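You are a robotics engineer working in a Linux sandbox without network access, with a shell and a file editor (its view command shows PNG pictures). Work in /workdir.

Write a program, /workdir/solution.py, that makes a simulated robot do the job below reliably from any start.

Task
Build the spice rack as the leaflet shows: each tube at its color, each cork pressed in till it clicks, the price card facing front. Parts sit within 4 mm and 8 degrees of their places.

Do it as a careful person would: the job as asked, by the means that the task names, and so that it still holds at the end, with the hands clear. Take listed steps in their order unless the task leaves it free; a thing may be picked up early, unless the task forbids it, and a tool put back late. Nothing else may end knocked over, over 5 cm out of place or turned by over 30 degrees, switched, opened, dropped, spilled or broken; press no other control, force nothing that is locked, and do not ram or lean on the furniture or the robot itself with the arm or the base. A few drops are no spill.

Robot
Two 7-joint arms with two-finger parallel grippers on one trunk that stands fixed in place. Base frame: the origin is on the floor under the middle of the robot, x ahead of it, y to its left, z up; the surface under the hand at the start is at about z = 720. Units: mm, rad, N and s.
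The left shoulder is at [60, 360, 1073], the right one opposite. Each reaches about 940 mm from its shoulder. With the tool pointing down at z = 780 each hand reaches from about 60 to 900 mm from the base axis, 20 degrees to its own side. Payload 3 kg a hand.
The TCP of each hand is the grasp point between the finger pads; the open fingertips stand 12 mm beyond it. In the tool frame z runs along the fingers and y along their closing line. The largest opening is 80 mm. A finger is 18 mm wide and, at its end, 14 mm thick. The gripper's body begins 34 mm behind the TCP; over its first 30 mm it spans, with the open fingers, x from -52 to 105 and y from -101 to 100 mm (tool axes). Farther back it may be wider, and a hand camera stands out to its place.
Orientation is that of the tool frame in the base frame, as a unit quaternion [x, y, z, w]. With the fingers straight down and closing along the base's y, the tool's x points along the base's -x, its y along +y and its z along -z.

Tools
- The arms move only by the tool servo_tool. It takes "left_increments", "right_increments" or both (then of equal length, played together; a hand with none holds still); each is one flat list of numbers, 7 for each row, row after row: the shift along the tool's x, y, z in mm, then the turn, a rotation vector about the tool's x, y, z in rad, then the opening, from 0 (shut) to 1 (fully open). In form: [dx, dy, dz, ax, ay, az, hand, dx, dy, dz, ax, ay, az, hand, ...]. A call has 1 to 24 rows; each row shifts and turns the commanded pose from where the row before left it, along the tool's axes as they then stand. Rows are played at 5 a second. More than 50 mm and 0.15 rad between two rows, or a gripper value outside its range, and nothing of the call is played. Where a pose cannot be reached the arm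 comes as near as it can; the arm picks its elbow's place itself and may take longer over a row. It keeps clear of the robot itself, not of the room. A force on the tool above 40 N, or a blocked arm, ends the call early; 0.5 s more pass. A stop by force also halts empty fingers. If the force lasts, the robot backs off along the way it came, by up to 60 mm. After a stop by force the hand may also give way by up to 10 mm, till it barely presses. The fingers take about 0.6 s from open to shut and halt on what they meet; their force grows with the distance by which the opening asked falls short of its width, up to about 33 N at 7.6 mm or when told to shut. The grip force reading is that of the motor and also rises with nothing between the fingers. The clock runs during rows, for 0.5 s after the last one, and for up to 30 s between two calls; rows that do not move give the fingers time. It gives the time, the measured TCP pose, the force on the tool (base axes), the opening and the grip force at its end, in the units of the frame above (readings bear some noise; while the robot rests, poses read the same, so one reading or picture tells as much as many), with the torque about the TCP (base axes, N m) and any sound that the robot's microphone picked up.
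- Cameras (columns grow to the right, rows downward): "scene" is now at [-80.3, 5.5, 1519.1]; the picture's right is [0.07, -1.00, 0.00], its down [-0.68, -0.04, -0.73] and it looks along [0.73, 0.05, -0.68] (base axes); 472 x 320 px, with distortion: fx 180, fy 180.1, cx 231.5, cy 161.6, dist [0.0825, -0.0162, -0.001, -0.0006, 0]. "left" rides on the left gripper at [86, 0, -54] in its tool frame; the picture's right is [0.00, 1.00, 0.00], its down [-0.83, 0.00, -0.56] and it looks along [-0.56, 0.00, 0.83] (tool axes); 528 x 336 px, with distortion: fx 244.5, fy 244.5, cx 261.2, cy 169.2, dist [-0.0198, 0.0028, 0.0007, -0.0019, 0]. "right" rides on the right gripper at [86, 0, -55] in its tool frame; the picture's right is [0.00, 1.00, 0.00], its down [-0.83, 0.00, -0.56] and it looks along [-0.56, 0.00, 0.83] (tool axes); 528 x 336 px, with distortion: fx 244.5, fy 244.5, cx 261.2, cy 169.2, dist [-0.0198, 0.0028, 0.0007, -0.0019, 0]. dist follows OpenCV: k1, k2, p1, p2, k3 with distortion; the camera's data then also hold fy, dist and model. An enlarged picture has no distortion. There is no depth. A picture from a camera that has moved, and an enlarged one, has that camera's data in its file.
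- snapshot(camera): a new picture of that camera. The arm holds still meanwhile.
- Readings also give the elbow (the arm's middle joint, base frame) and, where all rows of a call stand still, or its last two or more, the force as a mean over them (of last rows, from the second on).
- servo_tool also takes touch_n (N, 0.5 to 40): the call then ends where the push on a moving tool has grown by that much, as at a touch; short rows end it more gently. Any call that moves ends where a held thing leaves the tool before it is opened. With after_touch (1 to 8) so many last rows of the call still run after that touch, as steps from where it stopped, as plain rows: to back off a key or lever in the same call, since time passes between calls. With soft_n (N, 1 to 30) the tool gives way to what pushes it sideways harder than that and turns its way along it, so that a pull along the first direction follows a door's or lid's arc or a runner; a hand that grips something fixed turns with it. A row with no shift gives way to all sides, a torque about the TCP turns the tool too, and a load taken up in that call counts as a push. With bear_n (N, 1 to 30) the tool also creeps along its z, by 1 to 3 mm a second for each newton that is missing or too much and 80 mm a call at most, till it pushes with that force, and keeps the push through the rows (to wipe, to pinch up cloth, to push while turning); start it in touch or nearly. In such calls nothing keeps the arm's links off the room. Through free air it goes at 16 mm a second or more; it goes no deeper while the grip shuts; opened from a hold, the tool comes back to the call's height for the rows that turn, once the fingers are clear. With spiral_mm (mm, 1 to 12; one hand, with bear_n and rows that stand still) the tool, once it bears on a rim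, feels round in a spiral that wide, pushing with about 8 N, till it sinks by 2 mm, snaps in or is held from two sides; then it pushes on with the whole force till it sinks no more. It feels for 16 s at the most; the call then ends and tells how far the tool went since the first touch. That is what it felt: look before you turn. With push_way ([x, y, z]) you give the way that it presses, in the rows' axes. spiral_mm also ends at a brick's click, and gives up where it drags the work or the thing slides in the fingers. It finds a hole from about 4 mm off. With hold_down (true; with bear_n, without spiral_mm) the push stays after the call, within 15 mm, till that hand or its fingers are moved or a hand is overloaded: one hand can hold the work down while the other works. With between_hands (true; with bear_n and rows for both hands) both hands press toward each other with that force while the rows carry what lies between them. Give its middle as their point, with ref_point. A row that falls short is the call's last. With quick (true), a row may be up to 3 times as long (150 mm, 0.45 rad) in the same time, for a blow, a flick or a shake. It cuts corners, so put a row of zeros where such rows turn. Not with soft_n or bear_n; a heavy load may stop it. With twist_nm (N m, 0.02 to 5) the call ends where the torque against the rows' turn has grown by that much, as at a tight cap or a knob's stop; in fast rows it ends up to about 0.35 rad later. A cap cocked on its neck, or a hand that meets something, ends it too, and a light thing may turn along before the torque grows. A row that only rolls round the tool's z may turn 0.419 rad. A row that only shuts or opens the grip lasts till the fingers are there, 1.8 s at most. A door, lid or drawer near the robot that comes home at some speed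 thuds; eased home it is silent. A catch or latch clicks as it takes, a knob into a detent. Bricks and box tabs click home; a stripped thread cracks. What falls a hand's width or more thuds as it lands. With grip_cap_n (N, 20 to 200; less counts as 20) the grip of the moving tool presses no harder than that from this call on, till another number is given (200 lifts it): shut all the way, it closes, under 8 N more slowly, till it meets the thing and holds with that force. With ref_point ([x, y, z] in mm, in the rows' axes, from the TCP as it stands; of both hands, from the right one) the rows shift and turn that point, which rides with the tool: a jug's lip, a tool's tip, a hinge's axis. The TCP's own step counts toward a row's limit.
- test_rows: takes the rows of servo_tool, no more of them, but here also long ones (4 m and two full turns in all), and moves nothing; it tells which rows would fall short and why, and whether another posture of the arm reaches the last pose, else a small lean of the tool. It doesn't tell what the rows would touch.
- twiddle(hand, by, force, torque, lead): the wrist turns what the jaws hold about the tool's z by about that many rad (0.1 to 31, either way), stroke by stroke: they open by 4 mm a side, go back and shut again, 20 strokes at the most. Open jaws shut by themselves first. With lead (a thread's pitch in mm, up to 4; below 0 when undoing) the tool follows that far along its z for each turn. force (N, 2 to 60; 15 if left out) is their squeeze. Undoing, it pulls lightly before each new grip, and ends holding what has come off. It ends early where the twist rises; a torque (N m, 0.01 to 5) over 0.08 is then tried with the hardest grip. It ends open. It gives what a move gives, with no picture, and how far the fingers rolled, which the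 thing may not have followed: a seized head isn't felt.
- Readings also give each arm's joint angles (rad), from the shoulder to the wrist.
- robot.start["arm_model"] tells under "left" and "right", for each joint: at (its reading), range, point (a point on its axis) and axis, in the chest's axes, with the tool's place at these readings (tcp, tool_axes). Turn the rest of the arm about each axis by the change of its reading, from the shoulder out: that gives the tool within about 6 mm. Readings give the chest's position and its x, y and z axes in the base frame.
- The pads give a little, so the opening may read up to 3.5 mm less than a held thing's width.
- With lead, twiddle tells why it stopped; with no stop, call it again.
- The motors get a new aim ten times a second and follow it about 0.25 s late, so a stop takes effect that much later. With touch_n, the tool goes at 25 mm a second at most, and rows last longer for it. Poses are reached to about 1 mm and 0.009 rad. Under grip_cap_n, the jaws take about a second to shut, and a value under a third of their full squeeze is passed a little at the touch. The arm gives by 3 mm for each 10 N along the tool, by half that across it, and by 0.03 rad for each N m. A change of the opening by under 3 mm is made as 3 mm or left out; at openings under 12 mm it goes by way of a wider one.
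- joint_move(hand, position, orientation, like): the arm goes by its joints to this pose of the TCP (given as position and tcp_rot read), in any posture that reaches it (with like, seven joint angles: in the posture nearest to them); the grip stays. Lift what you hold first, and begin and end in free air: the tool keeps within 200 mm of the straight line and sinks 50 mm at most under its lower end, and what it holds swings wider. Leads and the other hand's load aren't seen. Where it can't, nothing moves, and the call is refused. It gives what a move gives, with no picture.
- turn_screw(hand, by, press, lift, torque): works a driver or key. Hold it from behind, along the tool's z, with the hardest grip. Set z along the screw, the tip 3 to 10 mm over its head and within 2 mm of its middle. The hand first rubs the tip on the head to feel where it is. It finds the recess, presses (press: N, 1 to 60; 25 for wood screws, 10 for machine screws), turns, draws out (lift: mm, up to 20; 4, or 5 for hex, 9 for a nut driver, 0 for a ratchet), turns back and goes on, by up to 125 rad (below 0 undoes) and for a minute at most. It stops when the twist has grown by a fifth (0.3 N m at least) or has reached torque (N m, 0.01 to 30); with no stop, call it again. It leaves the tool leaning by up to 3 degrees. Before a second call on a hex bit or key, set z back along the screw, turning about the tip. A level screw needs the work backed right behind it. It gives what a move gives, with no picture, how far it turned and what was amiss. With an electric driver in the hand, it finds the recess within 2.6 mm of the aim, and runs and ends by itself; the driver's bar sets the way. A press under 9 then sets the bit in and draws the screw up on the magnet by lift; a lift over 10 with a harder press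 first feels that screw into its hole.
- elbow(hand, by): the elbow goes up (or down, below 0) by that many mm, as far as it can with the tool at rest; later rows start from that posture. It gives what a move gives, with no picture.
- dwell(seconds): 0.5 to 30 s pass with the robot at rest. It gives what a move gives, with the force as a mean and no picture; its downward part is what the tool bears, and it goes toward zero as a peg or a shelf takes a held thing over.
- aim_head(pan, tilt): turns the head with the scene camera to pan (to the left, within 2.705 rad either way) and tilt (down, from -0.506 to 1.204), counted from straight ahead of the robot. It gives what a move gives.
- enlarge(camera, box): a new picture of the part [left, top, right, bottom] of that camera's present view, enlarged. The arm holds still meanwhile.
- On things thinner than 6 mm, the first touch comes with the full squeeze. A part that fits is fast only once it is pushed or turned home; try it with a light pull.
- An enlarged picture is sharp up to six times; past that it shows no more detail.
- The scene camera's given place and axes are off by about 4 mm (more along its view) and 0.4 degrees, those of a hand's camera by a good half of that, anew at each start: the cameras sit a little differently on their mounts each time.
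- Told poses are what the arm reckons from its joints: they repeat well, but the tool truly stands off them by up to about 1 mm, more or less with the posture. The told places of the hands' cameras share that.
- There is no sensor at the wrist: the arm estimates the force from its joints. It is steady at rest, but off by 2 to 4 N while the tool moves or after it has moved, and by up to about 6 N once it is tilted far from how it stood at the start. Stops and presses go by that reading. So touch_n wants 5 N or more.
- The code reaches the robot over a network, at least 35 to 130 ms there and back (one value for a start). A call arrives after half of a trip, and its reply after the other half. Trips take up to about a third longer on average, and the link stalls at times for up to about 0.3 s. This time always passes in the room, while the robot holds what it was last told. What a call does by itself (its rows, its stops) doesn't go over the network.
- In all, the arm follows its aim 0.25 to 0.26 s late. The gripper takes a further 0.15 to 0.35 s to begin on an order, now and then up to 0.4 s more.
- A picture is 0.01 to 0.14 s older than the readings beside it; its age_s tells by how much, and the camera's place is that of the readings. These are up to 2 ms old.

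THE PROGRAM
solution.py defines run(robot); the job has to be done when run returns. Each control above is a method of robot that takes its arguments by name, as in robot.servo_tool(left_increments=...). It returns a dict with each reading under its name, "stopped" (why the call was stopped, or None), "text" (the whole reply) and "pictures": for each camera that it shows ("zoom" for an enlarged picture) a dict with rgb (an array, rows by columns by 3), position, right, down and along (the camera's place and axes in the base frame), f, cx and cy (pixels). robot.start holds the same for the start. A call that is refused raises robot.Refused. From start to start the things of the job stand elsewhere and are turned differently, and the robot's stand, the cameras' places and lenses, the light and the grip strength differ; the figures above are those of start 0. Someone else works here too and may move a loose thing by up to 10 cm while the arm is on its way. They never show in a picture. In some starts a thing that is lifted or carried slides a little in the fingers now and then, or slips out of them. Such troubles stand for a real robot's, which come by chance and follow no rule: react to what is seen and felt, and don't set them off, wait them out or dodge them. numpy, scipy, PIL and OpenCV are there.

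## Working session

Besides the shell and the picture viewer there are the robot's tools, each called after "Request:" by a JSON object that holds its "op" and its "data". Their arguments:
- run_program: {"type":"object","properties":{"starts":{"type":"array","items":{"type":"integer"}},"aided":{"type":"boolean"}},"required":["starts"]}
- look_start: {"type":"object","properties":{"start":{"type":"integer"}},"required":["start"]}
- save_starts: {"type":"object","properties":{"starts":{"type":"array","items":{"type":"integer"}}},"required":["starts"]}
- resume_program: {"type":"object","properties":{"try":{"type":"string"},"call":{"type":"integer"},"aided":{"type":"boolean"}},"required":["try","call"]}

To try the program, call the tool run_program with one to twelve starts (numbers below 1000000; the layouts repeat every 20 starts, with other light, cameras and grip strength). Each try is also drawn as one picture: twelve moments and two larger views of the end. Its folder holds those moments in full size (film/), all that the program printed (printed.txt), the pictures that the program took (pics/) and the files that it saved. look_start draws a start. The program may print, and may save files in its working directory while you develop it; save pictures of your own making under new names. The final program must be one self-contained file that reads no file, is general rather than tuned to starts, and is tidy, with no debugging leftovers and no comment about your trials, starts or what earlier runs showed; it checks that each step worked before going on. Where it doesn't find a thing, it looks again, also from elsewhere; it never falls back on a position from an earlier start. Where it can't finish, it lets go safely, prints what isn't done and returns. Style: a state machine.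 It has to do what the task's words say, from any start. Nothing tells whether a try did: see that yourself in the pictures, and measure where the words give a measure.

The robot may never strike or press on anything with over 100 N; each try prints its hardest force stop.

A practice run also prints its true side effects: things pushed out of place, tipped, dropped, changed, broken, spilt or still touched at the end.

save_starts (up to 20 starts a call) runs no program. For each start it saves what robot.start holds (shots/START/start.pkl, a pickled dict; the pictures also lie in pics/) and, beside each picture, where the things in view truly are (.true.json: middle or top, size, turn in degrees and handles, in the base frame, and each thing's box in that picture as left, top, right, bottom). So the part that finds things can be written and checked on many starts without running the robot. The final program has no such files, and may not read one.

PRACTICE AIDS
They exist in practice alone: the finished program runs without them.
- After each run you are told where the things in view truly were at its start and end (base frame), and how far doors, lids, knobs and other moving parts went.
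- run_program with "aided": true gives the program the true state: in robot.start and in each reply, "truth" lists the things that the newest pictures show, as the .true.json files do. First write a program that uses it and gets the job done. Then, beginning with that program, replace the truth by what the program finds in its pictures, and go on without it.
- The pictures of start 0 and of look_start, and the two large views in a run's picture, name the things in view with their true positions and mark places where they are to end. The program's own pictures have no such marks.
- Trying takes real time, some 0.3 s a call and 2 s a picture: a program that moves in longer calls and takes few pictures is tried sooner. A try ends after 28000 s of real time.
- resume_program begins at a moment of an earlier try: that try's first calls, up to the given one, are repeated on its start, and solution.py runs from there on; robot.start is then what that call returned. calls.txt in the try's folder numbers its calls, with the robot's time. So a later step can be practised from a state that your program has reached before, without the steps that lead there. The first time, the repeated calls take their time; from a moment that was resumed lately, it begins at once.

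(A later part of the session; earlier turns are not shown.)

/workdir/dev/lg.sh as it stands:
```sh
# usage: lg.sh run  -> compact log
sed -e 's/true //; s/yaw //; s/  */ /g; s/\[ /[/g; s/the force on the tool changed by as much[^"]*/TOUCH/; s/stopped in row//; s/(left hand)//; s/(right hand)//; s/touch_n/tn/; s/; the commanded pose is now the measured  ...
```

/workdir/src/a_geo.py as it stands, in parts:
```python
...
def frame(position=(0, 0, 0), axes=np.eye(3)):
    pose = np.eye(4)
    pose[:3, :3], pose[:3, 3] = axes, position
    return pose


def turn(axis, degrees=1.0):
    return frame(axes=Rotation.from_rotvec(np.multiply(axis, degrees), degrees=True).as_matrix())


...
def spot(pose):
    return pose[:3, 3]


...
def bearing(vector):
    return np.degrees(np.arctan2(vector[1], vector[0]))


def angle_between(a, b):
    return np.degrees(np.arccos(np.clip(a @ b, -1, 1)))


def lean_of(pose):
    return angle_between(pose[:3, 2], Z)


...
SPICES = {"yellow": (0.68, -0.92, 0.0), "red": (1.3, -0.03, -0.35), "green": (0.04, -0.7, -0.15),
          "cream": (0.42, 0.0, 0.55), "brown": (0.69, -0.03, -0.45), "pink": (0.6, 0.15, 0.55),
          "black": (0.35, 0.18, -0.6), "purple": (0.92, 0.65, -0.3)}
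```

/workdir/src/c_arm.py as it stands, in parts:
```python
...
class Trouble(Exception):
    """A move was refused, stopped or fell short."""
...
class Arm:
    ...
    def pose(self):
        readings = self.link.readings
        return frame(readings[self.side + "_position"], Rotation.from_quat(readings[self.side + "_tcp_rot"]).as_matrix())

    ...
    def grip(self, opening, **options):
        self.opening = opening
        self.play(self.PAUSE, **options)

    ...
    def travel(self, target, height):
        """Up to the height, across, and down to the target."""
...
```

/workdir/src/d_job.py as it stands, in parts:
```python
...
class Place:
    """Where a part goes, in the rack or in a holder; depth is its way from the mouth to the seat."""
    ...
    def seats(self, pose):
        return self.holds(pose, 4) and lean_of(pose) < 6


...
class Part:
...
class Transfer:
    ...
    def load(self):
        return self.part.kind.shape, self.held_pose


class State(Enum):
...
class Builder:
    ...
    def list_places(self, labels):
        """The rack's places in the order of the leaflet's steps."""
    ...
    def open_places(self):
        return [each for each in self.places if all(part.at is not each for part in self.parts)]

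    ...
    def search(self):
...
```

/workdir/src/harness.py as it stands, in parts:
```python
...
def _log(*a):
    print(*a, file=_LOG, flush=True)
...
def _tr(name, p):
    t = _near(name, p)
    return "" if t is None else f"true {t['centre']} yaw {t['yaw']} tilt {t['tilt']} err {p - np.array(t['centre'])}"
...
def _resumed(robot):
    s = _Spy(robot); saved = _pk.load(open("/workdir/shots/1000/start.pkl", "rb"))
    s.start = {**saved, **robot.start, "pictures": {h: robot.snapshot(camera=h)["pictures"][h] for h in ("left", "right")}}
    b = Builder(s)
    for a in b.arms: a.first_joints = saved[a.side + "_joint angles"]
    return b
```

```bash
cd /workdir; sed -n 330,720p src/d_job.py
```

```text
    def shows_print(self, pose):
        """Whether the card's side toward the robot is the printed one, which is partly dark."""
        arm = min(self.arms, key=lambda arm: norm(spot(arm.pose) - spot(pose)))
        view = self.look(arm, spot(pose), 100)
        face = place(pose, [(-1.5, y, z) for y in range(-24, 25, 3) for z in range(-4, 19, 2)])
        ink, paper = np.percentile(view.sample(view.colours, view.project(face))[:, 2], (20, 85))
        return ink < paper - 0.3

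    def read_labels(self, views):
        """The colours of the swatches on the base's front, hole by hole."""
        colours = []
        for y in HOLES:
            points = place(self.base, [(BASE.low[0], y + along, z) for along in range(-10, 11, 2) for z in (3.2, 4, 4.8)])
            colours.append(np.mean([view.colour_at(points) for view in views if view.sees(points).all()], axis=0))
        return name_colours(colours, list(SPICES))

    def spice_colour(self, pose, views):
        points = place(pose, TUBE.core[:4])
        nearest = min(views, key=lambda view: (not view.sees(points).all(), norm((spot(view.pose) - spot(pose))[:2])))
        return nearest.colour_at(points)

    def list_places(self, labels):
        """The rack's places in the order of the leaflet's steps."""
        def seat(x, y, z):
            return self.base @ frame((x, y, BASE.high[2] + z))

        holes = dict(zip(labels, HOLES))
        return ([Place("end", ENDS, seat(ROW, y, 25), 11) for y in END_SLOTS]
                + [Place("rail", RAILS, seat(ROW, 0, 54), 11)]
                + [Place(name, TUBES, seat(ROW, holes[name], 38), 70) for name in SPICES]
                + [Place("cork", CORKS, seat(ROW, y, 90), 10) for y in HOLES]
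                + [Place("card", CARDS, seat(CARD_SLOT, 0, 13), 12)])

    # ---- planning

    def open_places(self):
        return [each for each in self.places if all(part.at is not each for part in self.parts)]

    def free_holders(self, kind, pose):
        """The empty places in the holders for this kind of part, the nearest to the pose first."""
        free = [holder for holder in self.holders if holder.kind is kind
                and not any(kind.shape.meets(shape, inv(holder.pose) @ other, 2) for shape, other in self.scene())]
        return sorted(free, key=lambda holder: norm(spot(holder.pose) - spot(pose)))

    def plan(self, goal):
        """The next transfer toward the goal: of a part that is almost there, else of a fallen one, else of any."""
        spares = sorted((part for part in self.parts if part.name == goal.name and part.pose is not None and not part.at),
                        key=lambda part: abs(spot(inv(goal.pose) @ part.pose)[1]))
        there = [part for part in spares if goal.holds(part.pose)]
        fallen = [part for part in spares if part.fallen]
        if there:
            return self.route(there, goal)
        return self.route(fallen, goal) or self.lay_down(fallen) or self.route(spares, goal)

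    def route(self, spares, goal):
        """The transfer of one of the parts to the goal, or on its way there, that leaves the most room."""
        for margin in range(6, 0, -1) if spares else ():
            job = self.transfer(spares, goal, margin) or self.relay(spares, goal, margin)
            if job:
                return job
        return None

    def transfer(self, spares, goal, margin):
        """A transfer by an arm and a grip that reach both the part and the goal, or None."""
        for part in spares:
            for arm in sorted(self.arms, key=lambda arm: norm(spot(part.pose) - arm.shoulder)):
                for heading, pitch, ahead, above in part.kind.rescues if part.fallen else part.kind.grips:
                    hold = inv(turn(Z, heading) @ frame((ahead, 0, above)) @ attitude(0, pitch))
                    pick = self.facing(part.pose, part, arm, hold, margin, goal.in_rack and goal.holds(part.pose))
                    seat = None if pick is None else self.facing(goal.pose, part, arm, hold, margin, goal.in_rack)
                    if seat is not None:
                        return Transfer(part, goal, arm, hold, pick, seat)
        return None

    def relay(self, spares, goal, margin):
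        """A transfer to an empty holder from which the other arm can take the part on to the goal."""
        onward = (holder for holder in self.free_holders(goal.kind, goal.pose)
                  if self.transfer([Part(goal.name, goal.kind, holder.pose)], goal, margin))
        return next(filter(None, (self.transfer(spares, holder, margin) for holder in onward)), None)

    def lay_down(self, fallen):
        """A transfer of a fallen part to the spot that the rail has left, where it is easier to take."""
        bench = next(spot(holder.pose) * (1, 1, 0) for holder in self.holders if holder.kind is RAILS) if fallen else None
        for part, (heading, lean) in itertools.product(fallen, BENCH_POSES):
            rest = frame(bench) @ turn(Z, heading) @ turn(Y, -lean)
            rest = raised(rest, self.board - part.kind.shape.lowest(rest))
            job = self.transfer([part], Place(part.name, part.kind, rest, 0, in_rack=False), 1)
            if job:
                return job
        return None

    def within_reach(self, arm, pose, part, margin):
        """Whether the arm gets to the pose with its hand clear of the other things, both by the margin."""
        things = self.scene(part)
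        mouths = [(HOLDER, raised(frame(spot(holder.pose)), holder.kind.shape.low[2] + holder.depth)) for holder in self.holders]
        return (arm.spare_reach(pose) > 2 * margin and HAND_BODY.lowest(pose) > self.board + margin
                and not any(HAND_BODY.meets(shape, inv(pose) @ other, margin) for shape, other in things + mouths)
                and not any(part.kind.fingertips.meets(shape, inv(pose) @ other, -1.5) for shape, other in things))

    def facing(self, pose, part, arm, hold, margin, in_rack=False):
        """The same pose, turned within the part's symmetry so that the arm can hold it there, or None."""
        symmetry, away = part.kind.symmetry, arm.bearing_to(spot(pose))
        pointing = bearing((pose @ inv(hold))[:3, 2])
        if symmetry:
            spins = [symmetry * round((away - bearing(pose[:3, 0])) / symmetry)]
        elif UPRIGHT < lean_of(pose) < 180 - UPRIGHT:
            spins = [0] if arm.spare_twist(pose @ inv(hold)) > 0 else []
        elif in_rack:
            spins = bearing(self.base[:3, 0]) - pointing - arm.sign * np.array(BETWEEN_TUBES)
        else:
            spins = away - pointing + np.array(sorted(range(-30, 31, 3), key=abs))
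        poses = (pose @ turn(Z, spin * np.sign(pose[2, 2])) for spin in spins)
        return next((pose for pose in poses if self.within_reach(arm, pose @ inv(hold), part, margin)), None)

    def clear_height(self, job):
        """How high the part's foot has to be to pass over what stands near its way."""
        way = np.linspace(spot(job.pick), spot(job.seat), 20)[:, :2]
        tops = [spot(pose)[2] + job.part.kind.shape.low[2] + depth
                for pose, depth in ((job.pick, job.part.sunk), (job.seat, job.goal.depth))]
        for part in self.parts:
            if part is not job.part and part.pose is not None:
                near = norm(part.kind.shape.high[:2]) + norm(job.part.kind.shape.high[:2]) + 15
                if norm(way - spot(part.pose)[:2], axis=1).min() < near:
                    tops.append(spot(part.pose)[2] + part.kind.shape.high[2])
        return max(tops) + 25

    def holding(self):
        job = self.job
        return job is not None and job.arm.opening == 0 and abs(job.arm.gap - job.part.kind.width) < 4

    def check_hold(self):
        if not self.holding():
            raise Trouble(f"the {self.job.part.kind.name} is not in the fingers")

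    def first_doubt(self, goal):
        """Asks for a fresh look at everything, once for each place; tells whether this was that once."""
        first, goal.rechecked = not goal.rechecked, True
        self.in_doubt |= first
        return first

    def lose(self, part):
        part.pose = part.at = None
        self.in_doubt = True

    def short_of_seat(self):
        return spot(self.job.held_pose)[2] - spot(self.job.seat)[2]

    def press_till_click(self):
        for force in (22, 30):
            if not self.job.arm.clicked:
                self.job.arm.feel(-40 * Z, force, 2)

    def let_go(self):
        arm, kind = self.job.arm, self.job.part.kind
        arm.grip(kind.width + 2 * kind.room)
        arm.go(raised(arm.aim, LOOK_HEIGHT), 15)

    # ---- the states

    def survey(self):
        for x, y, z in LOOKOUTS:
            for arm in sorted(self.arms, key=lambda arm: arm.sign * spot(arm.pose)[1]):
                arm.travel(frame((x, arm.sign * y, z)) @ attitude(180, -10), z)
            wide = [self.look(arm) for arm in self.arms]
            self.ground = self.find_board(wide)
            self.base = None if self.ground is None else self.find_base(wide, TABLE_HEIGHT + np.array([0, 18, 36]), 12)
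            if self.base is not None:
                break
        else:
            return State.FINISH
        fronts = [self.look(arm, spot(self.base), 250) for arm in self.arms]
        for arm in self.arms:
            self.stand_by(arm)
        sides, tops = [self.look(arm, spot(self.base), 210) for arm in self.arms], []
        for arm in self.arms:
            views = self.scan(arm)
            centre_camera(arm.camera, views)
            tops += views
        self.base = calibrate([arm.camera for arm in self.arms], fronts + sides + tops, self.base)
        self.places = self.list_places(self.read_labels(fronts))
        self.parts = [Part(each.name, each.kind) for each in self.places]
        self.take_stock(tops)
        return State.CHOOSE

    def choose(self):
        self.job, goals = None, self.open_places()
        if not goals:
            return State.INSPECT
        if self.in_doubt:
            return State.SEARCH
        step = [goal for goal in goals if goal.kind is goals[0].kind and goal.attempts < MOST_ATTEMPTS]
        for goal in step:
            self.job = self.plan(goal)
            if self.job:
                goal.attempts += 1
                return State.TAMP if self.job.corking and goal.seats(self.job.pick) else State.LOCATE
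        if not step:
            return State.FINISH
        self.in_doubt = True
        raise Trouble(f"no {step[0].kind.name} is in sight and within reach")

    def search(self):
        self.searches, self.in_doubt = self.searches + 1, False
        for arm in self.arms:
            self.stand_by(arm)
        views = [view for arm in self.arms for view in self.scan(arm)]
        self.find_rack(views)
        self.take_stock(views)
        for part in self.parts:
            if part.pose is None:
                self.find_lost(part, views)
        return State.CHOOSE

    def locate(self):
        job = self.job
        part, arm, kind = job.part, job.arm, job.part.kind
        self.stand_by(self.other(arm))
        arm.opening = min(kind.width + 2 * kind.room + 6, arm.FULL_GAP)
        self.travel(arm, raised(job.pick @ inv(job.hold), LOOK_HEIGHT))
        view = self.look(arm, spot(part.pose), 2 * kind.shape.high[:2].max() + 60)
        spin = 3 if kind.symmetry else 0
        matcher = self.matcher(part, [view], spot(part.pose)[2] + kind.shape.low[2] + part.sunk)
        if part.fallen:
            fit = matcher.fit(job.pick, (4, 8, 8, 8, 8, 0), (1.5, 3, 3, 5, 5, 0), job.pick)
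        else:
            fit = matcher.fit(job.pick, (8, 8, 0, 0, 0, spin), (3, 3, 0.5, 0, 0, spin))
        if not matcher.confirms(fit):
            self.lose(part)
            return State.CHOOSE
        part.pose = job.pick = fit.pose
        for holder in self.holders:
            if holder.seats(fit.pose):
                holder.pose = fit.pose
        return State.GRASP

    def grasp(self):
        job = self.job
        arm, target = job.arm, job.pick @ inv(job.hold)
        arm.go(raised(target, 30), 20)
        touched = arm.feel(spot(target) - spot(arm.aim), 10, 3)
        if touched and norm(spot(arm.pose) - spot(target)) > 3:
            raise Trouble(f"the fingers met something at the {job.part.kind.name}")
        job.grasped = arm.pose
        arm.grip(0, grip_cap_n=20 if job.part.kind is CARDS else 200)
        self.check_hold()
        job.hold = frame((spot(inv(job.grasped) @ job.pick) - spot(job.hold)) * (1, 0, 1)) @ job.hold
        job.part.pose, arm.clicked = None, False
        return State.CARRY

    def carry(self):
        job = self.job
        job.arm.go(raised(job.arm.aim, job.part.sunk + 8), 8)
        height = self.clear_height(job) - job.part.kind.shape.low[2] + spot(inv(job.hold))[2]
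        if lean_of(job.pick) > UPRIGHT:
            height = max(height, self.board + TRAVEL_HEIGHT)
        target = raised(job.seat, job.goal.depth + 25) @ inv(job.hold)
        clear_of_mouth = frame(-15 * job.corking * unit(target[:3, 2] * (1, 1, 0)))
        job.arm.travel(clear_of_mouth @ target, height)
        return State.ALIGN

    def align(self):
        job = self.job
        arm, shape = job.arm, job.part.kind.shape
        self.check_hold()
        as_expected = not job.goal.in_rack or self.sees_rack(self.other(arm), [job.load])
        centre, span = spot(job.held_pose) - 12 * job.corking * Z, 2 * shape.radius + 50
        views = [self.look(arm, centre, span - 2 * shape.high[2]),
                 self.look(self.other(arm), centre, min(span + 20 * job.corking, 230))]
        self.measure_hold(job, views)
        if job.corking:
            as_expected &= self.find_mouth(job, views)
        if not as_expected and self.first_doubt(job.goal):
            return State.PUT_BACK
        feasible = job.misses < MOST_MISSES and self.within_reach(arm, job.seat @ inv(job.hold), job.part, 0)
        return State.INSERT if feasible or not job.goal.in_rack else State.PUT_BACK

    def insert(self):
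        job = self.job
        arm, kind, goal = job.arm, job.part.kind, job.goal
        nudge = place(turn(Z, 140 * (job.misses + 2 * goal.attempts)), 0.6 * job.misses * X)
        above = frame(nudge) @ raised(job.seat, goal.depth + 5)
        arm.settle(above @ inv(job.hold), place(above, kind.shape.low * Z))
        arm.feel(-Z * (self.short_of_seat() + (4 if goal.in_rack else -1)), TOUCH)
        if self.holding() and self.short_of_seat() > SEATED and not job.corking:
            arm.spiral(4, 8)
        self.check_hold()
        if self.short_of_seat() < SEATED or job.misses >= MOST_MISSES:
            return State.PRESS if job.corking else State.RELEASE
        job.misses += 1
        arm.go(raised(arm.aim, goal.depth + 5 - self.short_of_seat()), 8)
        return State.CARRY

    def press(self):
        self.press_till_click()
        return State.RELEASE

    def release(self):
        job = self.job
        self.let_go()
        job.part.pose, job.part.sunk = job.seat, job.goal.depth
        return State.TAMP if job.corking and not job.arm.clicked else State.VERIFY

    def tamp(self):
        """Presses a cork that hasn't clicked yet with the shut fingertips."""
        job, arm = self.job, self.job.arm
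        self.stand_by(self.other(arm))
        arm.grip(0)
        arm.clicked = False
        self.travel(arm, frame(place(job.seat, 45 * Z), (job.seat @ inv(job.hold))[:3, :3]))
        self.press_till_click()
        arm.go(raised(arm.aim, LOOK_HEIGHT), 15)
        arm.grip(arm.FULL_GAP / 2)
        if not arm.clicked:
            print("a cork was pressed, but no click was heard")
        return State.VERIFY

    def verify(self):
        job, part, goal = self.job, self.job.part, self.job.goal
        if job.corking and job.arm.clicked:
            part.at = goal
            return State.CHOOSE
        span = min(2 * part.kind.shape.radius + 40, 230)
        part.pose = None if part.fallen else self.sight(part, goal, [self.look(arm, spot(job.seat), span) for arm in self.arms])
        if part.pose is None or (job.corking and self.first_doubt(goal)):
            self.lose(part)
        elif goal.in_rack and goal.seats(part.pose):
            part.at = goal
        return State.CHOOSE

    def put_back(self):
        """Sends the held part to a holder, so that both hands are free for a fresh look."""
        job, self.in_doubt = self.job, True
        for holder in self.free_holders(job.part.kind, job.grasped):
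            seat = self.facing(holder.pose, job.part, job.arm, job.hold, 0)
            if seat is not None:
                job.pick, job.seat, job.goal, job.misses = job.seat, seat, holder, 0
                return State.CARRY
        return State.FINISH

    def recover(self):
        """Goes on with a part that is still held; else backs off and looks for it again."""
        for arm in self.arms:
            arm.aim = arm.pose
        job = self.job
        if self.holding():
            job.misses += 1
            return State.RELEASE if job.corking and job.arm.clicked else State.CARRY
        if job:
            self.let_go()
            self.lose(job.part)
        return State.CHOOSE if self.parts else State.SURVEY

    def inspect(self):
        """A last look at the parts that show on the finished rack."""
        for arm in self.arms:
            self.stand_by(arm)
        if all([self.sees_rack(arm) for arm in self.arms]):
            views = [self.look(arm, place(self.base, (0, 70 * arm.sign, 60)), 200) for arm in self.arms]
            for part in self.parts:
                if part.kind in (CORKS, CARDS) and self.sight(part, part.at, views) is None:
                    self.lose(part)
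        return State.CHOOSE if self.open_places() else State.FINISH

    def finish(self):
        """Sets down what is still held, if it can where it was taken from, and takes the hands clear."""
        if self.holding():
            arm = self.job.arm
            with suppress(Trouble):
                arm.travel(raised(self.job.grasped, self.job.part.sunk + 25), self.board + 230)
            arm.feel(-Z * (spot(arm.aim)[2] - self.board), TOUCH)
            self.let_go()
        if self.base is not None:
            for arm in self.arms:
                self.stand_by(arm)
        return None

    def report(self):
        missing = [each.name for each in self.open_places()] if self.places else ["everything"]
        print("not done: " + ", ".join(missing) if missing else "the rack is built")


def run(robot):
    Builder(robot).run()
```

```bash
cd /workdir; cat src/harness.py src/x_scen.py src/build.sh; cat dev/t22.py; ps aux | grep python | head; nproc; free -g
```

```text
# ======== practice harness (not part of the final program)
import pickle as _pk, time as _tm, traceback as _tb
np.set_printoptions(precision=1, suppress=True, linewidth=220)
_LOG = open("log.txt", "w"); _PICS = []; _G = {}
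def _log(*a):
    print(*a, file=_LOG, flush=True)
def _truth(reply):
    t = reply.get("truth")
    if t is not None: _G["truth"] = t if not isinstance(t, dict) else t["things"]
def _near(name, p):
    name = {"end": "rack end"}.get(name, name)
    c = [t for t in _G.get("truth", []) if name in t["name"]]
    if not c: return None
    t = min(c, key=lambda t: norm(np.array(t["centre"]) - p))
    return t
def _tr(name, p):
    t = _near(name, p)
    return "" if t is None else f"true {t['centre']} yaw {t['yaw']} tilt {t['tilt']} err {p - np.array(t['centre'])}"
class _Spy:
    def __init__(s, r): s.r = r; s.start = r.start; s.Refused = r.Refused; s.n = 0
    def __getattr__(s, name):
        def call(**k):
            rep = getattr(s.r, name)(**k); s.n += 1; _truth(rep)
            if name == "joint_move": _log(f"    #{s.n} UNWIND {k['hand']} {rep[k['hand'] + '_joint angles']} {rep['stopped']}")
            if name == "servo_tool":
                side = "left" if "left_increments" in k else "right"
                _G.setdefault("J", []).append((s.n, side, rep[side + "_joint angles"], rep[side + "_position"], rep[side + "_elbow"]))
                extra = [l[:200] for l in rep["text"].split("\n") if not l.startswith(("left", "right", "stops so far", "chest", "head", "clock", "truth"))]
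                opts = {a: b for a, b in k.items() if "increments" not in a and a != "push_way"}
                if extra or opts:
                    _log(f"    #{s.n} t{rep['clock']:.0f} {side[0]} {opts} {rep[side + '_position']} F{rep[side + '_ft_force']} gap {rep[side + '_finger_gap']} {extra}")
            return rep
        return call
_look = Builder.look
def _look2(self, arm, *a, **k):
    pic = {}
    orig = self.link.picture
    def grab(*b):
        p = orig(*b); pic.update(p); return p
    self.link.picture = grab
    v = _look(self, arm, *a, **k); self.link.picture = orig
    v.index = len(_PICS)
    pic["jpg"] = cv2.imencode(".png", np.asarray(pic.pop("rgb"))[..., ::-1])[1]
    pic.update(side=arm.side, trim=arm.trim, hands=[(e.gap, e.pose) for e in self.arms], truth=_G.get("truth"), state=_G.get("state"))
    _PICS.append(pic)
    return v
Builder.look = _look2
_FITS = []
_fit = Matcher.fit
def _fit2(self, pose, spans, slack, basis=None, **k):
    t = _tm.time(); f = _fit(self, pose, spans, slack, basis, **k)
    shape = [n for n in ("BASE", "RAIL", "END", "TUBE", "CORK", "CARD", "FINGERTIPS") if globals()[n] is self.shape][0]
    names = {id(globals()[n]): n for n in ("BASE", "RAIL", "END", "TUBE", "CORK", "CARD")}
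    job = _G["b"].job
    name = job.part.name if job else "none"
    _FITS.append(dict(state=_G.get("state"), shape=shape, name=name, colour=self.colour, views=[v.index for v in self.views], floor=self.floor, others=[(names[id(s)], p) for s, p in self.others],
                      pose=pose, spans=spans, slack=slack, basis=basis, k=k, out=f.pose, score=f.score, truth=_near(name, spot(f.pose))))
    d = inv(pose if basis is None else basis) @ f.pose @ inv(pose) @ (pose if basis is None else basis)
    _log(f"  fit{len(_FITS) - 1} {shape} v{[v.index for v in self.views]} s={f.score:.2f}/{self.share(f.pose):.2f} at {spot(f.pose)} d {spot(d)} {rotation_vector(d)} {_tr(name, spot(f.pose))} {_tm.time() - t:.1f}s")
    return f
Matcher.fit = _fit2
def _wrap(name):
    f = getattr(Builder, name)
    def g(self):
        _G["state"] = name; _G["b"] = self
        j = self.job
        if name in ("locate",): _log(f"== {j.part.name} {j.arm.side} -> {spot(j.seat)} call {self.link.robot.n} t{self.link.readings['clock']:.0f}")
        try: r = f(self)
        except Trouble as e:
            _log("  TROUBLE", name, e, "call", self.link.robot.n); raise
        if name == "survey":
            _log("base", None if self.base is None else (spot(self.base), np.round(rotation_vector(self.base), 2).tolist()), [np.round(spot(a.camera.mount), 1).tolist() for a in self.arms])
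            for p in self.parts: _log("  part", p.name, *(["MISSING"] if p.pose is None else [spot(p.pose), rotation_vector(p.pose)]))
            _log("  places", [(p.name, round(spot(p.pose)[1])) for p in self.places])
        if name in ("insert", "press"): _log(f"  {name} -> {r.name} short {self.short_of_seat():.1f} clicked {j.arm.clicked} {_tr(j.part.name, spot(j.arm.pose @ j.hold))}")
        if name == "align": _log(f"  hold {spot(j.hold)} pitch {angle_between(-Z, j.hold[:3, 2]):.1f} -> {r.name}")
        if name == "tamp": _log(f"  tamp clicked {j.arm.clicked}")
        if name == "verify": _log(f"  verify {'OK' if j.part.at or (not j.goal.in_rack and j.goal.seats(j.part.pose)) else 'BAD'}")
        if name in ("search", "recover", "inspect", "put_back"): _log(f"  {name} -> {r and r.name} call {self.link.robot.n}")
        return r
    setattr(Builder, name, g)
for _s in State: _wrap(_s.name.lower())
_shift = Builder.find_rack
def _shift2(self, views):
    old = self.base; _shift(self, views)
    _log(f"  RACK moved {norm(spot(old) - spot(self.base)):.1f} to {spot(self.base)} {_tr('base', spot(self.base))}")
Builder.find_rack = _shift2
def run(robot):
    b = Builder(_Spy(robot))
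    try: b.run()
    except Exception: print(_tb.format_exc()[-120:]); _log(_tb.format_exc())
    import resource; _log("memory", resource.getrusage(resource.RUSAGE_SELF).ru_maxrss // 1024)
    _log("end", b.link.readings["clock"], "calls", b.link.robot.n)
    _pk.dump(dict(pics=_PICS, fits=_FITS, joints=_G.get('J'), cams={a.side: (a.camera.mount, a.camera.board) for a in b.arms}, base=b.base), open("data.pkl", "wb"))
def _resumed(robot):
    s = _Spy(robot); saved = _pk.load(open("/workdir/shots/1000/start.pkl", "rb"))
    s.start = {**saved, **robot.start, "pictures": {h: robot.snapshot(camera=h)["pictures"][h] for h in ("left", "right")}}
    b = Builder(s)
    for a in b.arms: a.first_joints = saved[a.side + "_joint angles"]
    return b
import os as _os
def _ticket():
    for i in range(100):
        try: _os.mkdir(f"/tmp/ticket{i}"); return i
        except FileExistsError: pass
_N = _ticket(); _log("ticket", _N)
_choose = Builder.choose
def _choose2(self):
    left = len(self.open_places())
    if (_N, left) in ((0, 5), (1, 8)) and not _G.get("done"):
        _G["done"] = 1; step = (-8, -14, 0, 0, 0, 0) if _N == 0 else (-6, 9, 0, 0, 0, 0)
        new = moved(self.base, step, frame(spot(self.base))); _log("  INJECT rack offset")
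        for each in self.places + [p for p in self.parts if p.at]: each.pose = new @ inv(self.base) @ each.pose
        self.base = new
    return _choose(self)
Builder.choose = _choose2
_press = Builder.press
def _press2(self):
    left = len(self.open_places())
    if _N == 2 and left in (8, 4) and not _G.get(left):
        _G[left] = 1; _log("  INJECT lost at mouth"); self.job.arm.grip(34); raise Trouble("lost")
    if _N == 3 and left in (6, 3) and not _G.get(left):
        _G[left] = 1; _log("  INJECT deaf"); _press(self); self.job.arm.clicked = False; return State.RELEASE
    return _press(self)
Builder.press = _press2
_insert = Builder.insert
def _insert2(self):
    left = len(self.open_places()); job = self.job
    if _N == 4 and ((left == 8 and not job.goal.in_rack) or left == 13) and not _G.get(left):
        _G[left] = 1; _log("  INJECT lost above goal"); job.arm.grip(34); raise Trouble("lost")
    if _N == 5 and left in (20, 18, 15, 1) and not _G.get(left):
        _G[left] = 1; _log("  INJECT put back"); return State.PUT_BACK
    return _insert(self)
Builder.insert = _insert2
cd /workdir/src; cat a_geo.py b_vis.py c_arm.py d_job.py > final.py; cat final.py harness.py $1 > ../solution.py; python3 -m py_compile ../solution.py && wc -l final.py
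src=open('dev/t6.py').read().split("if __name__")[0]
import sys,collections
rng=np.random.default_rng(int(sys.argv[2])) if 0 else None
import numpy as np
rng=np.random.default_rng(1)
def setup(done):
    g={}; exec(src,g); b=g['b']
    while len(b.open_places())>20-done:
        b.choose(); j=b.job; j.part.pose,j.part.at=j.seat,j.goal if j.goal.in_rack else None
    return g,b
kind=sys.argv[1]; res=collections.Counter()
for trial in range(int(sys.argv[2])):
    done=rng.integers(11,19) if kind=='cork' else rng.integers(3,11)
    g,b=setup(done); globals().update({k:v for k,v in g.items() if k not in('b','rng','r','kind')})
    b.choose(); part=b.job.part; home=spot(part.pose).copy(); part.pose=None; shape=part.kind.shape
    for _ in range(200):
        p=home+np.r_[rng.normal(0,35,2),0]; lean=rng.choice([63,90,90,180]) if kind=='cork' else 90; h=rng.uniform(0,360)
        sup=(742 if 721<p[0]<838 and -337<p[1]<-129 else 755 if 741<p[0]<883 and 263<p[1]<471 else 747 if 769<p[0]<855 and -96<p[1]<236 else 729)
        rest=frame((p[0],p[1],0))@turn(Z,h)@turn(Y,-lean); rest=raised(rest,sup-shape.lowest(rest))
        if not any(shape.meets(s,inv(rest)@o,0) for s,o in b.scene()[1:]): break
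    part.pose=rest; part.sunk=0; steps=[]; t=time.time()
    try:
        while True:
            s=b.choose()
            if s is not State.LOCATE: break
            j=b.job
            if j.part is part: steps.append(f"{j.arm.side[0]}{angle_between(-Z,j.hold[:3,2]):.0f}"+('R' if j.goal.in_rack else 'B' if j.goal.depth==0 else 'H')+f"@{20-len(b.open_places())}")
            j.part.pose,j.part.at=j.seat,j.goal if j.goal.in_rack else None
            if lean_of(j.seat)>100: j.part.pose=raised(j.seat@turn(Y,25),-2)
    except Trouble as e: s='stuck'
    res[str(s)]+=1
    print(done,spot(rest),f"lean {lean} head {h:.0f}",steps,s,f"{time.time()-t:.0f}s")
print(res)
agent    19468  0.0  0.0   4320  2596 ?        S    12:01   0:00 grep python
2
               total        used        free      shared  buff/cache   available
Mem:               3           0           3           0           0           3
Swap:              0           0           0
```

```bash
cd /workdir; ls runs/030_start28; sh dev/lg.sh 030_start28 | grep -n "==" | tail -12; sh dev/lg.sh 030_start28 | grep -A40 "call 41[0-9] t" | cut -c1-260 | head -70; sed -n 410,425p runs/030_start28/calls.txt | cut -c1-200
```

```text
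calls.txt
data.pkl
film
film.png
log.txt
pics
printed.txt
solution.py
90:== pink left -> [824.6 20.1 785.3] call 255 t473
100:== black left -> [824.8 -13.9 785.3] call 280 t541
109:== purple left -> [825.1 -47.9 785.3] call 304 t578
117:== cork left -> [823.3 190.1 837.3] call 328 t614
128:== cork right -> [746.4 -156.4 744.9] call 349 t645
137:== cork left -> [826.1 156.7 837.3] call 386 t715
148:== cork right -> [745.7 -157.1 744.7] call 407 t755
156:== cork right -> [745.7 -157.1 744.7] call 441 t824
166:== cork left -> [823.5 122.8 837.3] call 462 t862
173:== cork left -> [826.1 122.3 837.3] call 492 t926
180:== cork left -> [825.2 122.7 837.3] call 523 t1007
187:== cork left -> [825.5 122.7 837.3] call 550 t1069
410 767.6 s servo_tool
411 769.1 s servo_tool
412 769.2 s enlarge
413 770.9 s servo_tool
414 773.5 s servo_tool
415 774.9 s servo_tool
416 776.4 s servo_tool
417 777.6 s servo_tool
418 779.4 s servo_tool
419 780.8 s servo_tool
420 782.6 s servo_tool
421 783.8 s servo_tool
422 789.1 s servo_tool
423 789.9 s servo_tool
424 795.1 s servo_tool
425 795.1 s enlarge
```

```bash
cd /workdir; cat dev/t6.py; cat dev/ld.py; cat dev/sub.py; cat dev/lg.sh; cat dev/sm.py; cat dev/pic.py
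```

```text
exec(open('dev/ld.py').read())
class R: pass
r=R(); r.start=pickle.load(open('shots/0/start.pkl','rb')); b=Builder(r)
b.base=frame((812,70,738)); b.places=b.list_places(list(SPICES)); b.parts=[Part(e.name,e.kind) for e in b.places]
T=dict(yellow=(857,393),red=(767,341),green=(857,289),cream=(767,445),brown=(767,289),pink=(857,341),black=(767,393),purple=(857,445))
P=[(672,305,767),(672,375,767),(677,70,745)]+[(*T[n],779) for n in SPICES]+[(x,y,744) for x in (747,812) for y in (-155,-207,-259,-311)]+[(667,-175,754)]
for p,q in zip(b.parts,P):
    p.pose=frame(q); p.sunk=p.kind.sunk; b.holders.append(Place(p.name,p.kind,p.pose,p.kind.sunk,False))
def margin(shape,pose,part):
    for m in range(0,16):
        if any(shape.meets(s,inv(pose)@o,m) for s,o in b.scene(part)): return m-1
    return 15
if __name__=='__main__':
  while True:
    t=time.time(); s=b.choose(); t=time.time()-t
    if s is not State.LOCATE: print(s); break
    j=b.job; k=j.part.kind; F=Shape(fingers(k.width+2*k.room))
    a,c=j.pick@inv(j.hold),j.seat@inv(j.hold)
    print(f"{j.part.name:7s}{j.arm.side:6s}{spot(j.pick)} -> {spot(j.seat)} pitch {angle_between(-Z,a[:3,2]):.0f} reach {j.arm.spare_reach(a):.0f} {j.arm.spare_reach(c):.0f} body {margin(HAND_BODY,a,j.part)} {margin(HAND_BODY,c,j.part)} fingers {margin(F,a,j.part)} {margin(F,c,j.part)} {t:.1f}s")
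    j.part.pose,j.part.at=j.seat,j.goal if j.goal.in_rack else None
import sys,pickle,time,glob
sys.path.insert(0,'/workdir')
exec(open('/workdir/src/final.py').read())
from mont import mont
np.set_printoptions(precision=2,suppress=True,linewidth=200)
def img(p): return cv2.imdecode(p['jpg'],1)
class Data:
    def __init__(s,run):
        s.dir=glob.glob(f'/workdir/runs/{run}*')[0]; s.d=pickle.load(open(s.dir+'/data.pkl','rb')); s.pics=s.d['pics']; s.fits=s.d['fits']; s.base=s.d['base']
        s.cams={h:Camera(c,b) for h,(c,b) in s.d['cams'].items()}
    def view(s,i):
        p=s.pics[i]; v=View(dict(p,rgb=img(p)[...,::-1]),s.cams[p['side']],p.get('trim',np.eye(4))@p['hands'][p['side']=='right'][1],[(hand_shape(g),T) for g,T in p['hands']]); v.index=i; v.img=img(p); return v
    def matcher(s,k):
        f=s.fits[k]; return Matcher(globals()[f['shape']],f['colour'],[s.view(i) for i in f['views']],f['floor'],[(globals()[n],p) for n,p in f['others']])
    def show(s,k,pose=None):
        m=s.matcher(k); ims=[draw(v,m.shape,s.fits[k]['out'] if pose is None else pose,m.floor,m.others) for v in m.views]
        for im in ims: cv2.putText(im,f"{k} {s.fits[k]['state']} {s.fits[k]['score']:.2f}",(3,14),0,.5,(0,255,255),1)
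        return ims
def draw(view,shape,pose,floor=-np.inf,others=(),im=None,col=(255,0,255)):
    if im is None: im=view.img.copy()
    o=view.outline(shape,pose,floor,others)
    for u,r in zip(view.project(place(pose,o[:,:3])),o):
        cv2.circle(im,tuple(np.round(u).astype(int).tolist()),1,col if r[6:].any() else (255,255,0),-1)
    return im
def told(p): return frame(p['position'],Rotation.from_matrix(np.transpose([p[k] for k in('right','down','along')])).as_matrix())
def recal(D,told_axes=False):
    for h,c in D.cams.items():
        p=next(p for p in D.pics if p['side']==h); c.mount=inv(p['hands'][h=='right'][1])@told(p)
    if told_axes:
        M=turn((-26.8,-26.8,87.08))
        for p in D.pics: p['hands'][p['side']=='right'][1][:3,:3]=(told(p)@inv(M))[:3,:3]
        for c in D.cams.values(): c.mount[:3,:3]=M[:3,:3]
    sv=[D.view(i) for i,p in enumerate(D.pics) if p['state']=='survey'][2:14]
    centre_camera(D.cams['left'],sv[4:8]); centre_camera(D.cams['right'],sv[8:12])
    old=D.base; D.base=calibrate(list(D.cams.values()),sv,D.base); return old
def sub(f,a,b):
    f='/workdir/src/'+f; s=open(f).read(); assert s.count(a)==1,(a,s.count(a)); open(f,'w').write(s.replace(a,b))
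def between(f,a,b,new):
    f='/workdir/src/'+f; s=open(f).read(); i=s.index(a); j=s.index(b,i+1); open(f,'w').write(s[:i]+new+s[j:])
# usage: lg.sh run  -> compact log
sed -e 's/true //; s/yaw //; s/  */ /g; s/\[ /[/g; s/the force on the tool changed by as much[^"]*/TOUCH/; s/stopped in row//; s/(left hand)//; s/(right hand)//; s/touch_n/tn/; s/; the commanded pose is now the measured one//; s/ tool went since the first touch//' $(ls -d /workdir/runs/$1* | head -1)/log.txt | grep -v -e '^ part' -e '^ places' -e 'BASE' | sed "s,.stops so far[^N]*N.\,* *,," | grep -v "^ #.*\[\]$"
# one line per transfer
import sys,re,glob
for run in sys.argv[1:]:
  for d in sorted(glob.glob(f'/workdir/runs/{run}*')):
    out=[]; cur=None
    for l in open(d+'/log.txt'):
        if l.startswith('=='):
            m=re.match(r'== (\w+) (\w)\w+ -> \[\s*([\d.-]+)\s+([\d.-]+).*call (\d+)',l); out.append(f"\n{m[1]}{m[2]} y{float(m[4]):.0f} #{m[5]}:")
        elif l.startswith('  hold'):
            m=re.match(r'  hold \[\s*([\d.-]+)\s+([\d.-]+)\s+([\d.-]+)\s*\] pitch ([\d.]+) -> (\w+)',l); out.append(f"h({float(m[1]):.0f},{float(m[3]):.0f},{float(m[4]):.0f})"+('' if m[5]=='INSERT' else m[5]))
        elif 'spiral' in l: m=re.search(r'touch: (\[[^\]]*\])',l); out.append('spiral'+(m[1].replace(' ','') if m else '?'))
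        elif l.startswith('  insert'): m=re.match(r'  insert -> (\w+) short ([\d.-]+)',l); out.append(f"{'MISS' if m[1] in('ALIGN','CARRY') else 'in'}{m[2]}")
        elif l.startswith('  press'): out.append('click' if 'clicked True' in l else 'NOCLICK')
        elif l.startswith('  verify BAD'): out.append('BAD')
        elif 'TROUBLE' in l or 'Error' in l or l.startswith(('  search','end')): out.append(l.strip()[:110])
        elif 'INJECT' in l or 'UNWIND' in l or l.startswith('ticket'): out.append(l.strip()[:40])
        elif l.startswith('  RACK'): out.append('RACK'+l.split()[2])
        elif l.startswith('  tamp'): out.append('TAMP'+l.split()[2])
        elif 'thud' in l: out.append('THUD')
    text=' '.join(out)
    if '-a' not in sys.argv: text='\n'.join(x for x in text.split('\n') if re.search('INJECT|UNWIND|ticket|TAMP|RACK|MISS|spiral|NOCL|BAD|TROUB|Error|search|end \d|THUD|CARRY|FINISH',x))
    print(d.split('/')[-1]); print(text)
# usage: pic.py run i j k ... -> /tmp/m.png
import sys,pickle,glob,cv2,numpy as np
d=pickle.load(open(glob.glob(f'/workdir/runs/{sys.argv[1]}*')[0]+'/data.pkl','rb'))
ims=[]
for i in map(int,sys.argv[2:]):
    im=cv2.imdecode(d['pics'][i]['jpg'],1); im=cv2.resize(im,(660,420)); cv2.putText(im,f"{i} {d['pics'][i]['side']} {d['pics'][i]['state']}",(5,20),0,0.6,(0,0,255),2); ims.append(im)
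while len(ims)%2: ims.append(0*ims[0])
cv2.imwrite('/tmp/m.png',np.vstack([np.hstack(ims[i:i+2]) for i in range(0,len(ims),2)]))
```

```bash
cd /workdir; sh dev/lg.sh 030_start28 | sed -n 137,166p | cut -c1-230; grep -n "part\|^base" runs/030_start28/log.txt | head -24
```

```text
== cork left -> [826.1 156.7 837.3] call 386 t715
 fit104 CORK v[111] s=0.66/1.00 at [745.7 -157.1 744.7] d [-0.7 -3. -0. ] [0. 0. 0.] [747.0, -207.0, 744.0] 90.0 tilt 0 err [-1.3 49.9 0.7] 0.3s
 fit106 CORK v[113, 114] s=0.60/0.99 at [817.2 169.5 870.9] d [-0.8 0.1 0.7] [0. -0. 0.] [824.0, 191.0, 837.0] 64.0 tilt 0 err [-6.8 -21.5 33.9] 0.8s
 fit107 CORK v[113, 114] s=0.60/0.99 at [817.2 169.5 870.9] d [-0.8 0.2 0.7] [0. -0.2 0. ] [824.0, 191.0, 837.0] 64.0 tilt 0 err [-6.8 -21.5 33.9] 0.3s
 fit108 TUBE v[113, 114] s=0.52/0.88 at [824.1 155.4 784.9] d [-2. -1.3 -0.4] [0. 0. 0.] [824.0, 191.0, 837.0] 64.0 tilt 0 err [0.1 -35.6 -52.1] 0.6s
 hold [-6.7 0.1 14.7] pitch 30.0 -> INSERT
 #404 t749 l {'tn': 7.0} [823.6, 156.1, 854.8] F[-1.1, 1.2, 2.1] gap 22.9 [" 7 : TOUCH"]
 insert -> PRESS short 1.4 clicked False [824.0, 191.0, 837.0] 64.0 tilt 0 err [0.4 -36.3 1.7]
 #405 t752 l {'tn': 22} [824.4, 157.4, 850.8] F[-0.7, 0.3, 1.8] gap 22.9 ['heard: snap', " 11 : TOUCH"]
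 press -> RELEASE short -2.6 clicked True [824.0, 191.0, 837.0] 64.0 tilt 0 err [1.3 -35.1 -2.3]
 verify OK
== cork right -> [745.7 -157.1 744.7] call 407 t755
 fit109 CORK v[115] s=0.69/1.00 at [813.5 -206.4 744.9] d [-0.1 -1. 0. ] [0. 0. -0.] [747.0, -207.0, 744.0] 90.0 tilt 0 err [66.5 0.6 0.9] 0.4s
 #418 t779 r {} [744.4, -157.7, 807.6] F[-0.5, 1.2, 0.7] gap 0.0 [' 7 : the held thing left the tool']
 TROUBLE carry  7 : the held thing left the tool call 418
 recover -> CHOOSE call 420
 RACK moved 2.4 to [811.7 71.7 738.3] 
 fit115 CORK v[116, 117, 118, 119, 120, 121, 122, 123] s=0.29/0.05 at [822.9 123. 837.4] d [-0.6 0.2 -4.8] [0. -0. -0.] 0.4s
 search -> CHOOSE call 441
== cork right -> [745.7 -157.1 744.7] call 441 t824
 fit116 CORK v[124] s=0.70/1.00 at [748.3 -206.5 744.9] d [-0.1 -0.7 0.1] [0. 0. 0.] [747.0, -207.0, 744.0] 90.0 tilt 0 err [1.3 0.5 0.9] 0.3s
 fit117 CORK v[125, 126] s=0.62/1.00 at [746.7 -156.5 781.2] d [1.6 0. -1.4] [0. 0. 0.] [745.0, -157.0, 778.0] 109.0 tilt 0 err [1.7 0.5 3.2] 0.4s
 fit118 CORK v[125, 126] s=0.66/0.99 at [746.7 -156.5 781.6] d [3.2 0. -1. ] [-0. -5.9 -0. ] [745.0, -157.0, 778.0] 109.0 tilt 0 err [1.7 0.5 3.6] 0.2s
 hold [-4.6 0. 12.5] pitch 30.0 -> INSERT
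 #457 t854 r {'tn': 7.0} [743.8, -158.6, 770.0] F[1.2, 0.5, 0.3] gap 22.9 [" 4 : TOUCH"]
 #458 t859 r {'spiral_mm': 4, 'bear_n': 8} [746.1, -155.7, 759.6] F[1.3, 0.0, 2.3] gap 22.9 ['the right: [1.9, 2.7, -10.0]', ' 2 : it sank and bears again, or is held from two sides']
 insert -> RELEASE short 1.8 clicked False [746.0, -155.0, 744.0] 109.0 tilt 0 err [2. 0.7 2.5]
 fit119 CORK v[127, 128] s=0.72/1.00 at [747.6 -154.5 747. ] d [0.5 3.1 -2.7] [0. 0. 0.] [746.0, -155.0, 744.0] 109.0 tilt 0 err [1.6 0.5 3. ] 0.5s
 verify OK
== cork left -> [823.5 122.8 837.3] call 462 t862
27:base (array([812.1,  70.7, 738.3]), [-0.05, 0.01, 0.24]) [[87.7, 1.9, -54.8], [84.2, 0.0, -49.0]]
28:  part end [671.  304.3 765. ] [0.  0.  0.6]
29:  part end [671.1 374.8 765. ] [ 0.   0.  -0.6]
30:  part rail [677.1  70.2 744.6] [0.  0.  0.2]
31:  part yellow [856.4 392.7 777.5] [0. 0. 0.]
32:  part red [766.5 340.8 777.5] [0. 0. 0.]
33:  part green [856.6 289.  777.5] [0. 0. 0.]
34:  part cream [766.  445.  777.5] [0. 0. 0.]
35:  part brown [766.7 288.6 777.5] [0. 0. 0.]
36:  part pink [856.1 340.9 777.5] [0. 0. 0.]
37:  part black [766.3 392.8 777.5] [0. 0. 0.]
38:  part purple [855.9 444.3 777.5] [0. 0. 0.]
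39:  part cork [ 813.2 -153.3  744.9] [0. 0. 0.]
40:  part cork [ 813.4 -205.5  744.9] [0. 0. 0.]
41:  part cork [ 813.6 -257.6  744.9] [0. 0. 0.]
42:  part cork [ 813.7 -309.4  744.9] [0. 0. 0.]
43:  part cork [ 748.2 -205.8  744.9] [0. 0. 0.]
44:  part cork [ 748.  -153.6  744.9] [0. 0. 0.]
45:  part cork [ 748.5 -257.8  744.9] [0. 0. 0.]
46:  part cork [ 748.7 -309.8  744.9] [0. 0. 0.]
47:  part card [ 668.3 -174.4  756.7] [0.  0.  0.3]
```

```bash
cd /workdir; cat > src/x_res.py <<'EOF'

import json as _js, re as _re
_C = _js.load(open("/workdir/res.json"))
def _rebuild(robot):
    b = _resumed(robot); _G["b"] = b
    d = _pk.load(open(f"/workdir/runs/{_C['run']}/data.pkl", "rb"))
    for a in b.arms: a.camera.mount, a.camera.board = d["cams"][a.side]
    text = open(f"/workdir/runs/{_C['run']}/log.txt").read()
    m = _re.search(r"base \(array\(\[(.*?)\]\), \[(.*?)\]", text)
    b.base = frame([float(v) for v in m[1].split(",")]) @ turn([float(v) for v in m[2].split(",")])
    b.places = b.list_places(list(SPICES)); b.parts = [Part(e.name, e.kind) for e in b.places]
    b.ground = np.array([(x, y, 0) for x in np.arange(610, 935, 4.) for y in np.arange(-375, 515, 4.)])
    rows = _re.findall(r"  part \w+ \[(.*?)\] \[(.*?)\]", text)
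    for i, (p, goal, (xyz, rot)) in enumerate(zip(b.parts, b.places, rows)):
        home = frame([float(v) for v in xyz.split()]) @ turn([float(v) for v in rot.split()])
        b.holders.append(Place(p.kind.name, p.kind, home, p.kind.sunk, False))
        if i < _C["done"]: p.pose, p.at, p.sunk = goal.pose, goal, goal.depth
        elif not (_C.get("search") and p.kind is b.places[_C["done"]].kind): p.pose, p.sunk = home, p.kind.sunk
    b.in_doubt = bool(_C.get("search"))
    for a in b.arms: a.opening = round(a.gap)
    return b
_align = Builder.align
def _align2(self):
    job, done = self.job, 20 - len(self.open_places())
    for i, (n, xyz, heading, lean) in enumerate(_C.get("drops", [])):
        if n == done and not _G.get(("drop", i)):
            _G["drop", i] = 1; _log("  INJECT drop", xyz, heading, lean)
            self.travel(job.arm, frame(xyz) @ turn(Z, heading) @ turn(Y, lean) @ inv(job.hold))
            job.arm.grip(70); raise Trouble("lost")
    return _align(self)
Builder.align = _align2
_choose = Builder.choose
def _choose2(self):
    if 20 - len(self.open_places()) >= _C.get("until", 99): return State.FINISH
    return _choose(self)
Builder.choose = _choose2
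def run(robot):
    b = _rebuild(robot)
    b.survey = lambda: State.CHOOSE
    try: b.run()
    except Exception: print(_tb.format_exc()[-120:]); _log(_tb.format_exc())
    _log("end", b.link.readings["clock"], "calls", b.link.robot.n)
    _pk.dump(dict(pics=_PICS, fits=_FITS, joints=_G.get('J'), cams={a.side: (a.camera.mount, a.camera.board) for a in b.arms}, base=b.base), open("data.pkl", "wb"))
EOF
python3 - <<'EOF'
s=open('/workdir/src/harness.py').read()
s=s.replace('''        if name in ("search", "recover"''','''        if name == "search":
            for p in self.parts:
                if p.pose is None or not (p.at or any(h.seats(p.pose) for h in self.holders)): _log("  STRAY", p.name, *(["MISSING"] if p.pose is None else [spot(p.pose), f"lean {lean_of(p.pose):.0f} head {bearing(p.pose[:3, 2]):.0f}", _tr(p.name, spot(p.pose))]))
        if name in ("search", "recover"''')
s=s.replace('''-> {spot(j.seat)} call''','''-> {spot(j.seat)} from {spot(j.pick)} grip {angle_between(-Z, j.hold[:3, 2]):.0f} call''')
open('/workdir/src/harness.py','w').write(s)
EOF
echo '{"run":"030_start28","done":13,"search":true,"until":15}' > res.json; sh src/build.sh x_res.py; cat /tmp/c.txt
```

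```text
1419 final.py
```

Request:
{"op": "resume_program", "data": {"try": "030_start28", "call": 420, "aided": true}}

```text
start 28: the program ran to its end; ended at 1003 s after 87 calls; force stops 0; side effects: none; picture: runs/031_start28/film.png
truly, at the start (base frame, mm): dark rack end middle [672.0, 305.0, 767.0], turned -90.0 degrees; dark rack end middle [672.0, 375.0, 767.0], turned -90.0 degrees; holed rack rail middle [677.0, 70.0, 745.0], turned -90.0 degrees; yellow turmeric tube middle [857.0, 393.0, 779.0], turned -90.0 degrees; red paprika tube middle [767.0, 341.0, 779.0], turned -90.0 degrees; green matcha tube middle [857.0, 289.0, 779.0], turned -90.0 degrees; cream garlic tube middle [767.0, 445.0, 779.0], turned -90.0 degrees; brown cacao tube middle [767.0, 289.0, 779.0], turned -90.0 degrees; pink rock salt tube middle [857.0, 341.0, 779.0], turned -90.0 degrees; black nigella tube middle [767.0, 393.0, 779.0], turned -90.0 degrees; purple beet tube middle [857.0, 445.0, 779.0], turned -90.0 degrees; spice price card middle [667.0, -175.0, 754.0], turned -90.0 degrees; cork stopper middle [747.0, -155.0, 744.0], turned 90.0 degrees; cork stopper middle [747.0, -207.0, 744.0], turned 90.0 degrees; cork stopper middle [747.0, -259.0, 744.0], turned 90.0 degrees; cork stopper middle [747.0, -311.0, 744.0], turned 90.0 degrees
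truly, at the end (base frame, mm): dark rack end middle [825.0, -80.0, 772.0], turned -90.0 degrees; dark rack end middle [825.0, 224.0, 772.0], turned -90.0 degrees; holed rack rail middle [825.0, 72.0, 801.0], turned -90.0 degrees; yellow turmeric tube middle [824.0, 191.0, 785.0], turned -146.0 degrees; red paprika tube middle [824.0, 157.0, 785.0], turned -142.0 degrees; green matcha tube middle [824.0, 123.0, 785.0], turned -136.0 degrees; cream garlic tube middle [825.0, 89.0, 785.0], turned -151.0 degrees; brown cacao tube middle [825.0, 54.0, 785.0], turned -137.0 degrees; pink rock salt tube middle [824.0, 21.0, 785.0], turned -137.0 degrees; black nigella tube middle [825.0, -13.0, 785.0], turned -148.0 degrees; purple beet tube middle [826.0, -47.0, 785.0], turned -154.0 degrees; spice price card middle [667.0, -175.0, 754.0], turned -90.0 degrees; cork stopper middle [824.0, 191.0, 837.0], turned 64.0 degrees; cork stopper middle [747.0, -207.0, 744.0], turned 90.0 degrees; cork stopper middle [747.0, -259.0, 744.0], turned 90.0 degrees; cork stopper middle [747.0, -311.0, 744.0], turned 90.0 degrees
not done: cork, cork, cork, cork, cork, cork, card
```

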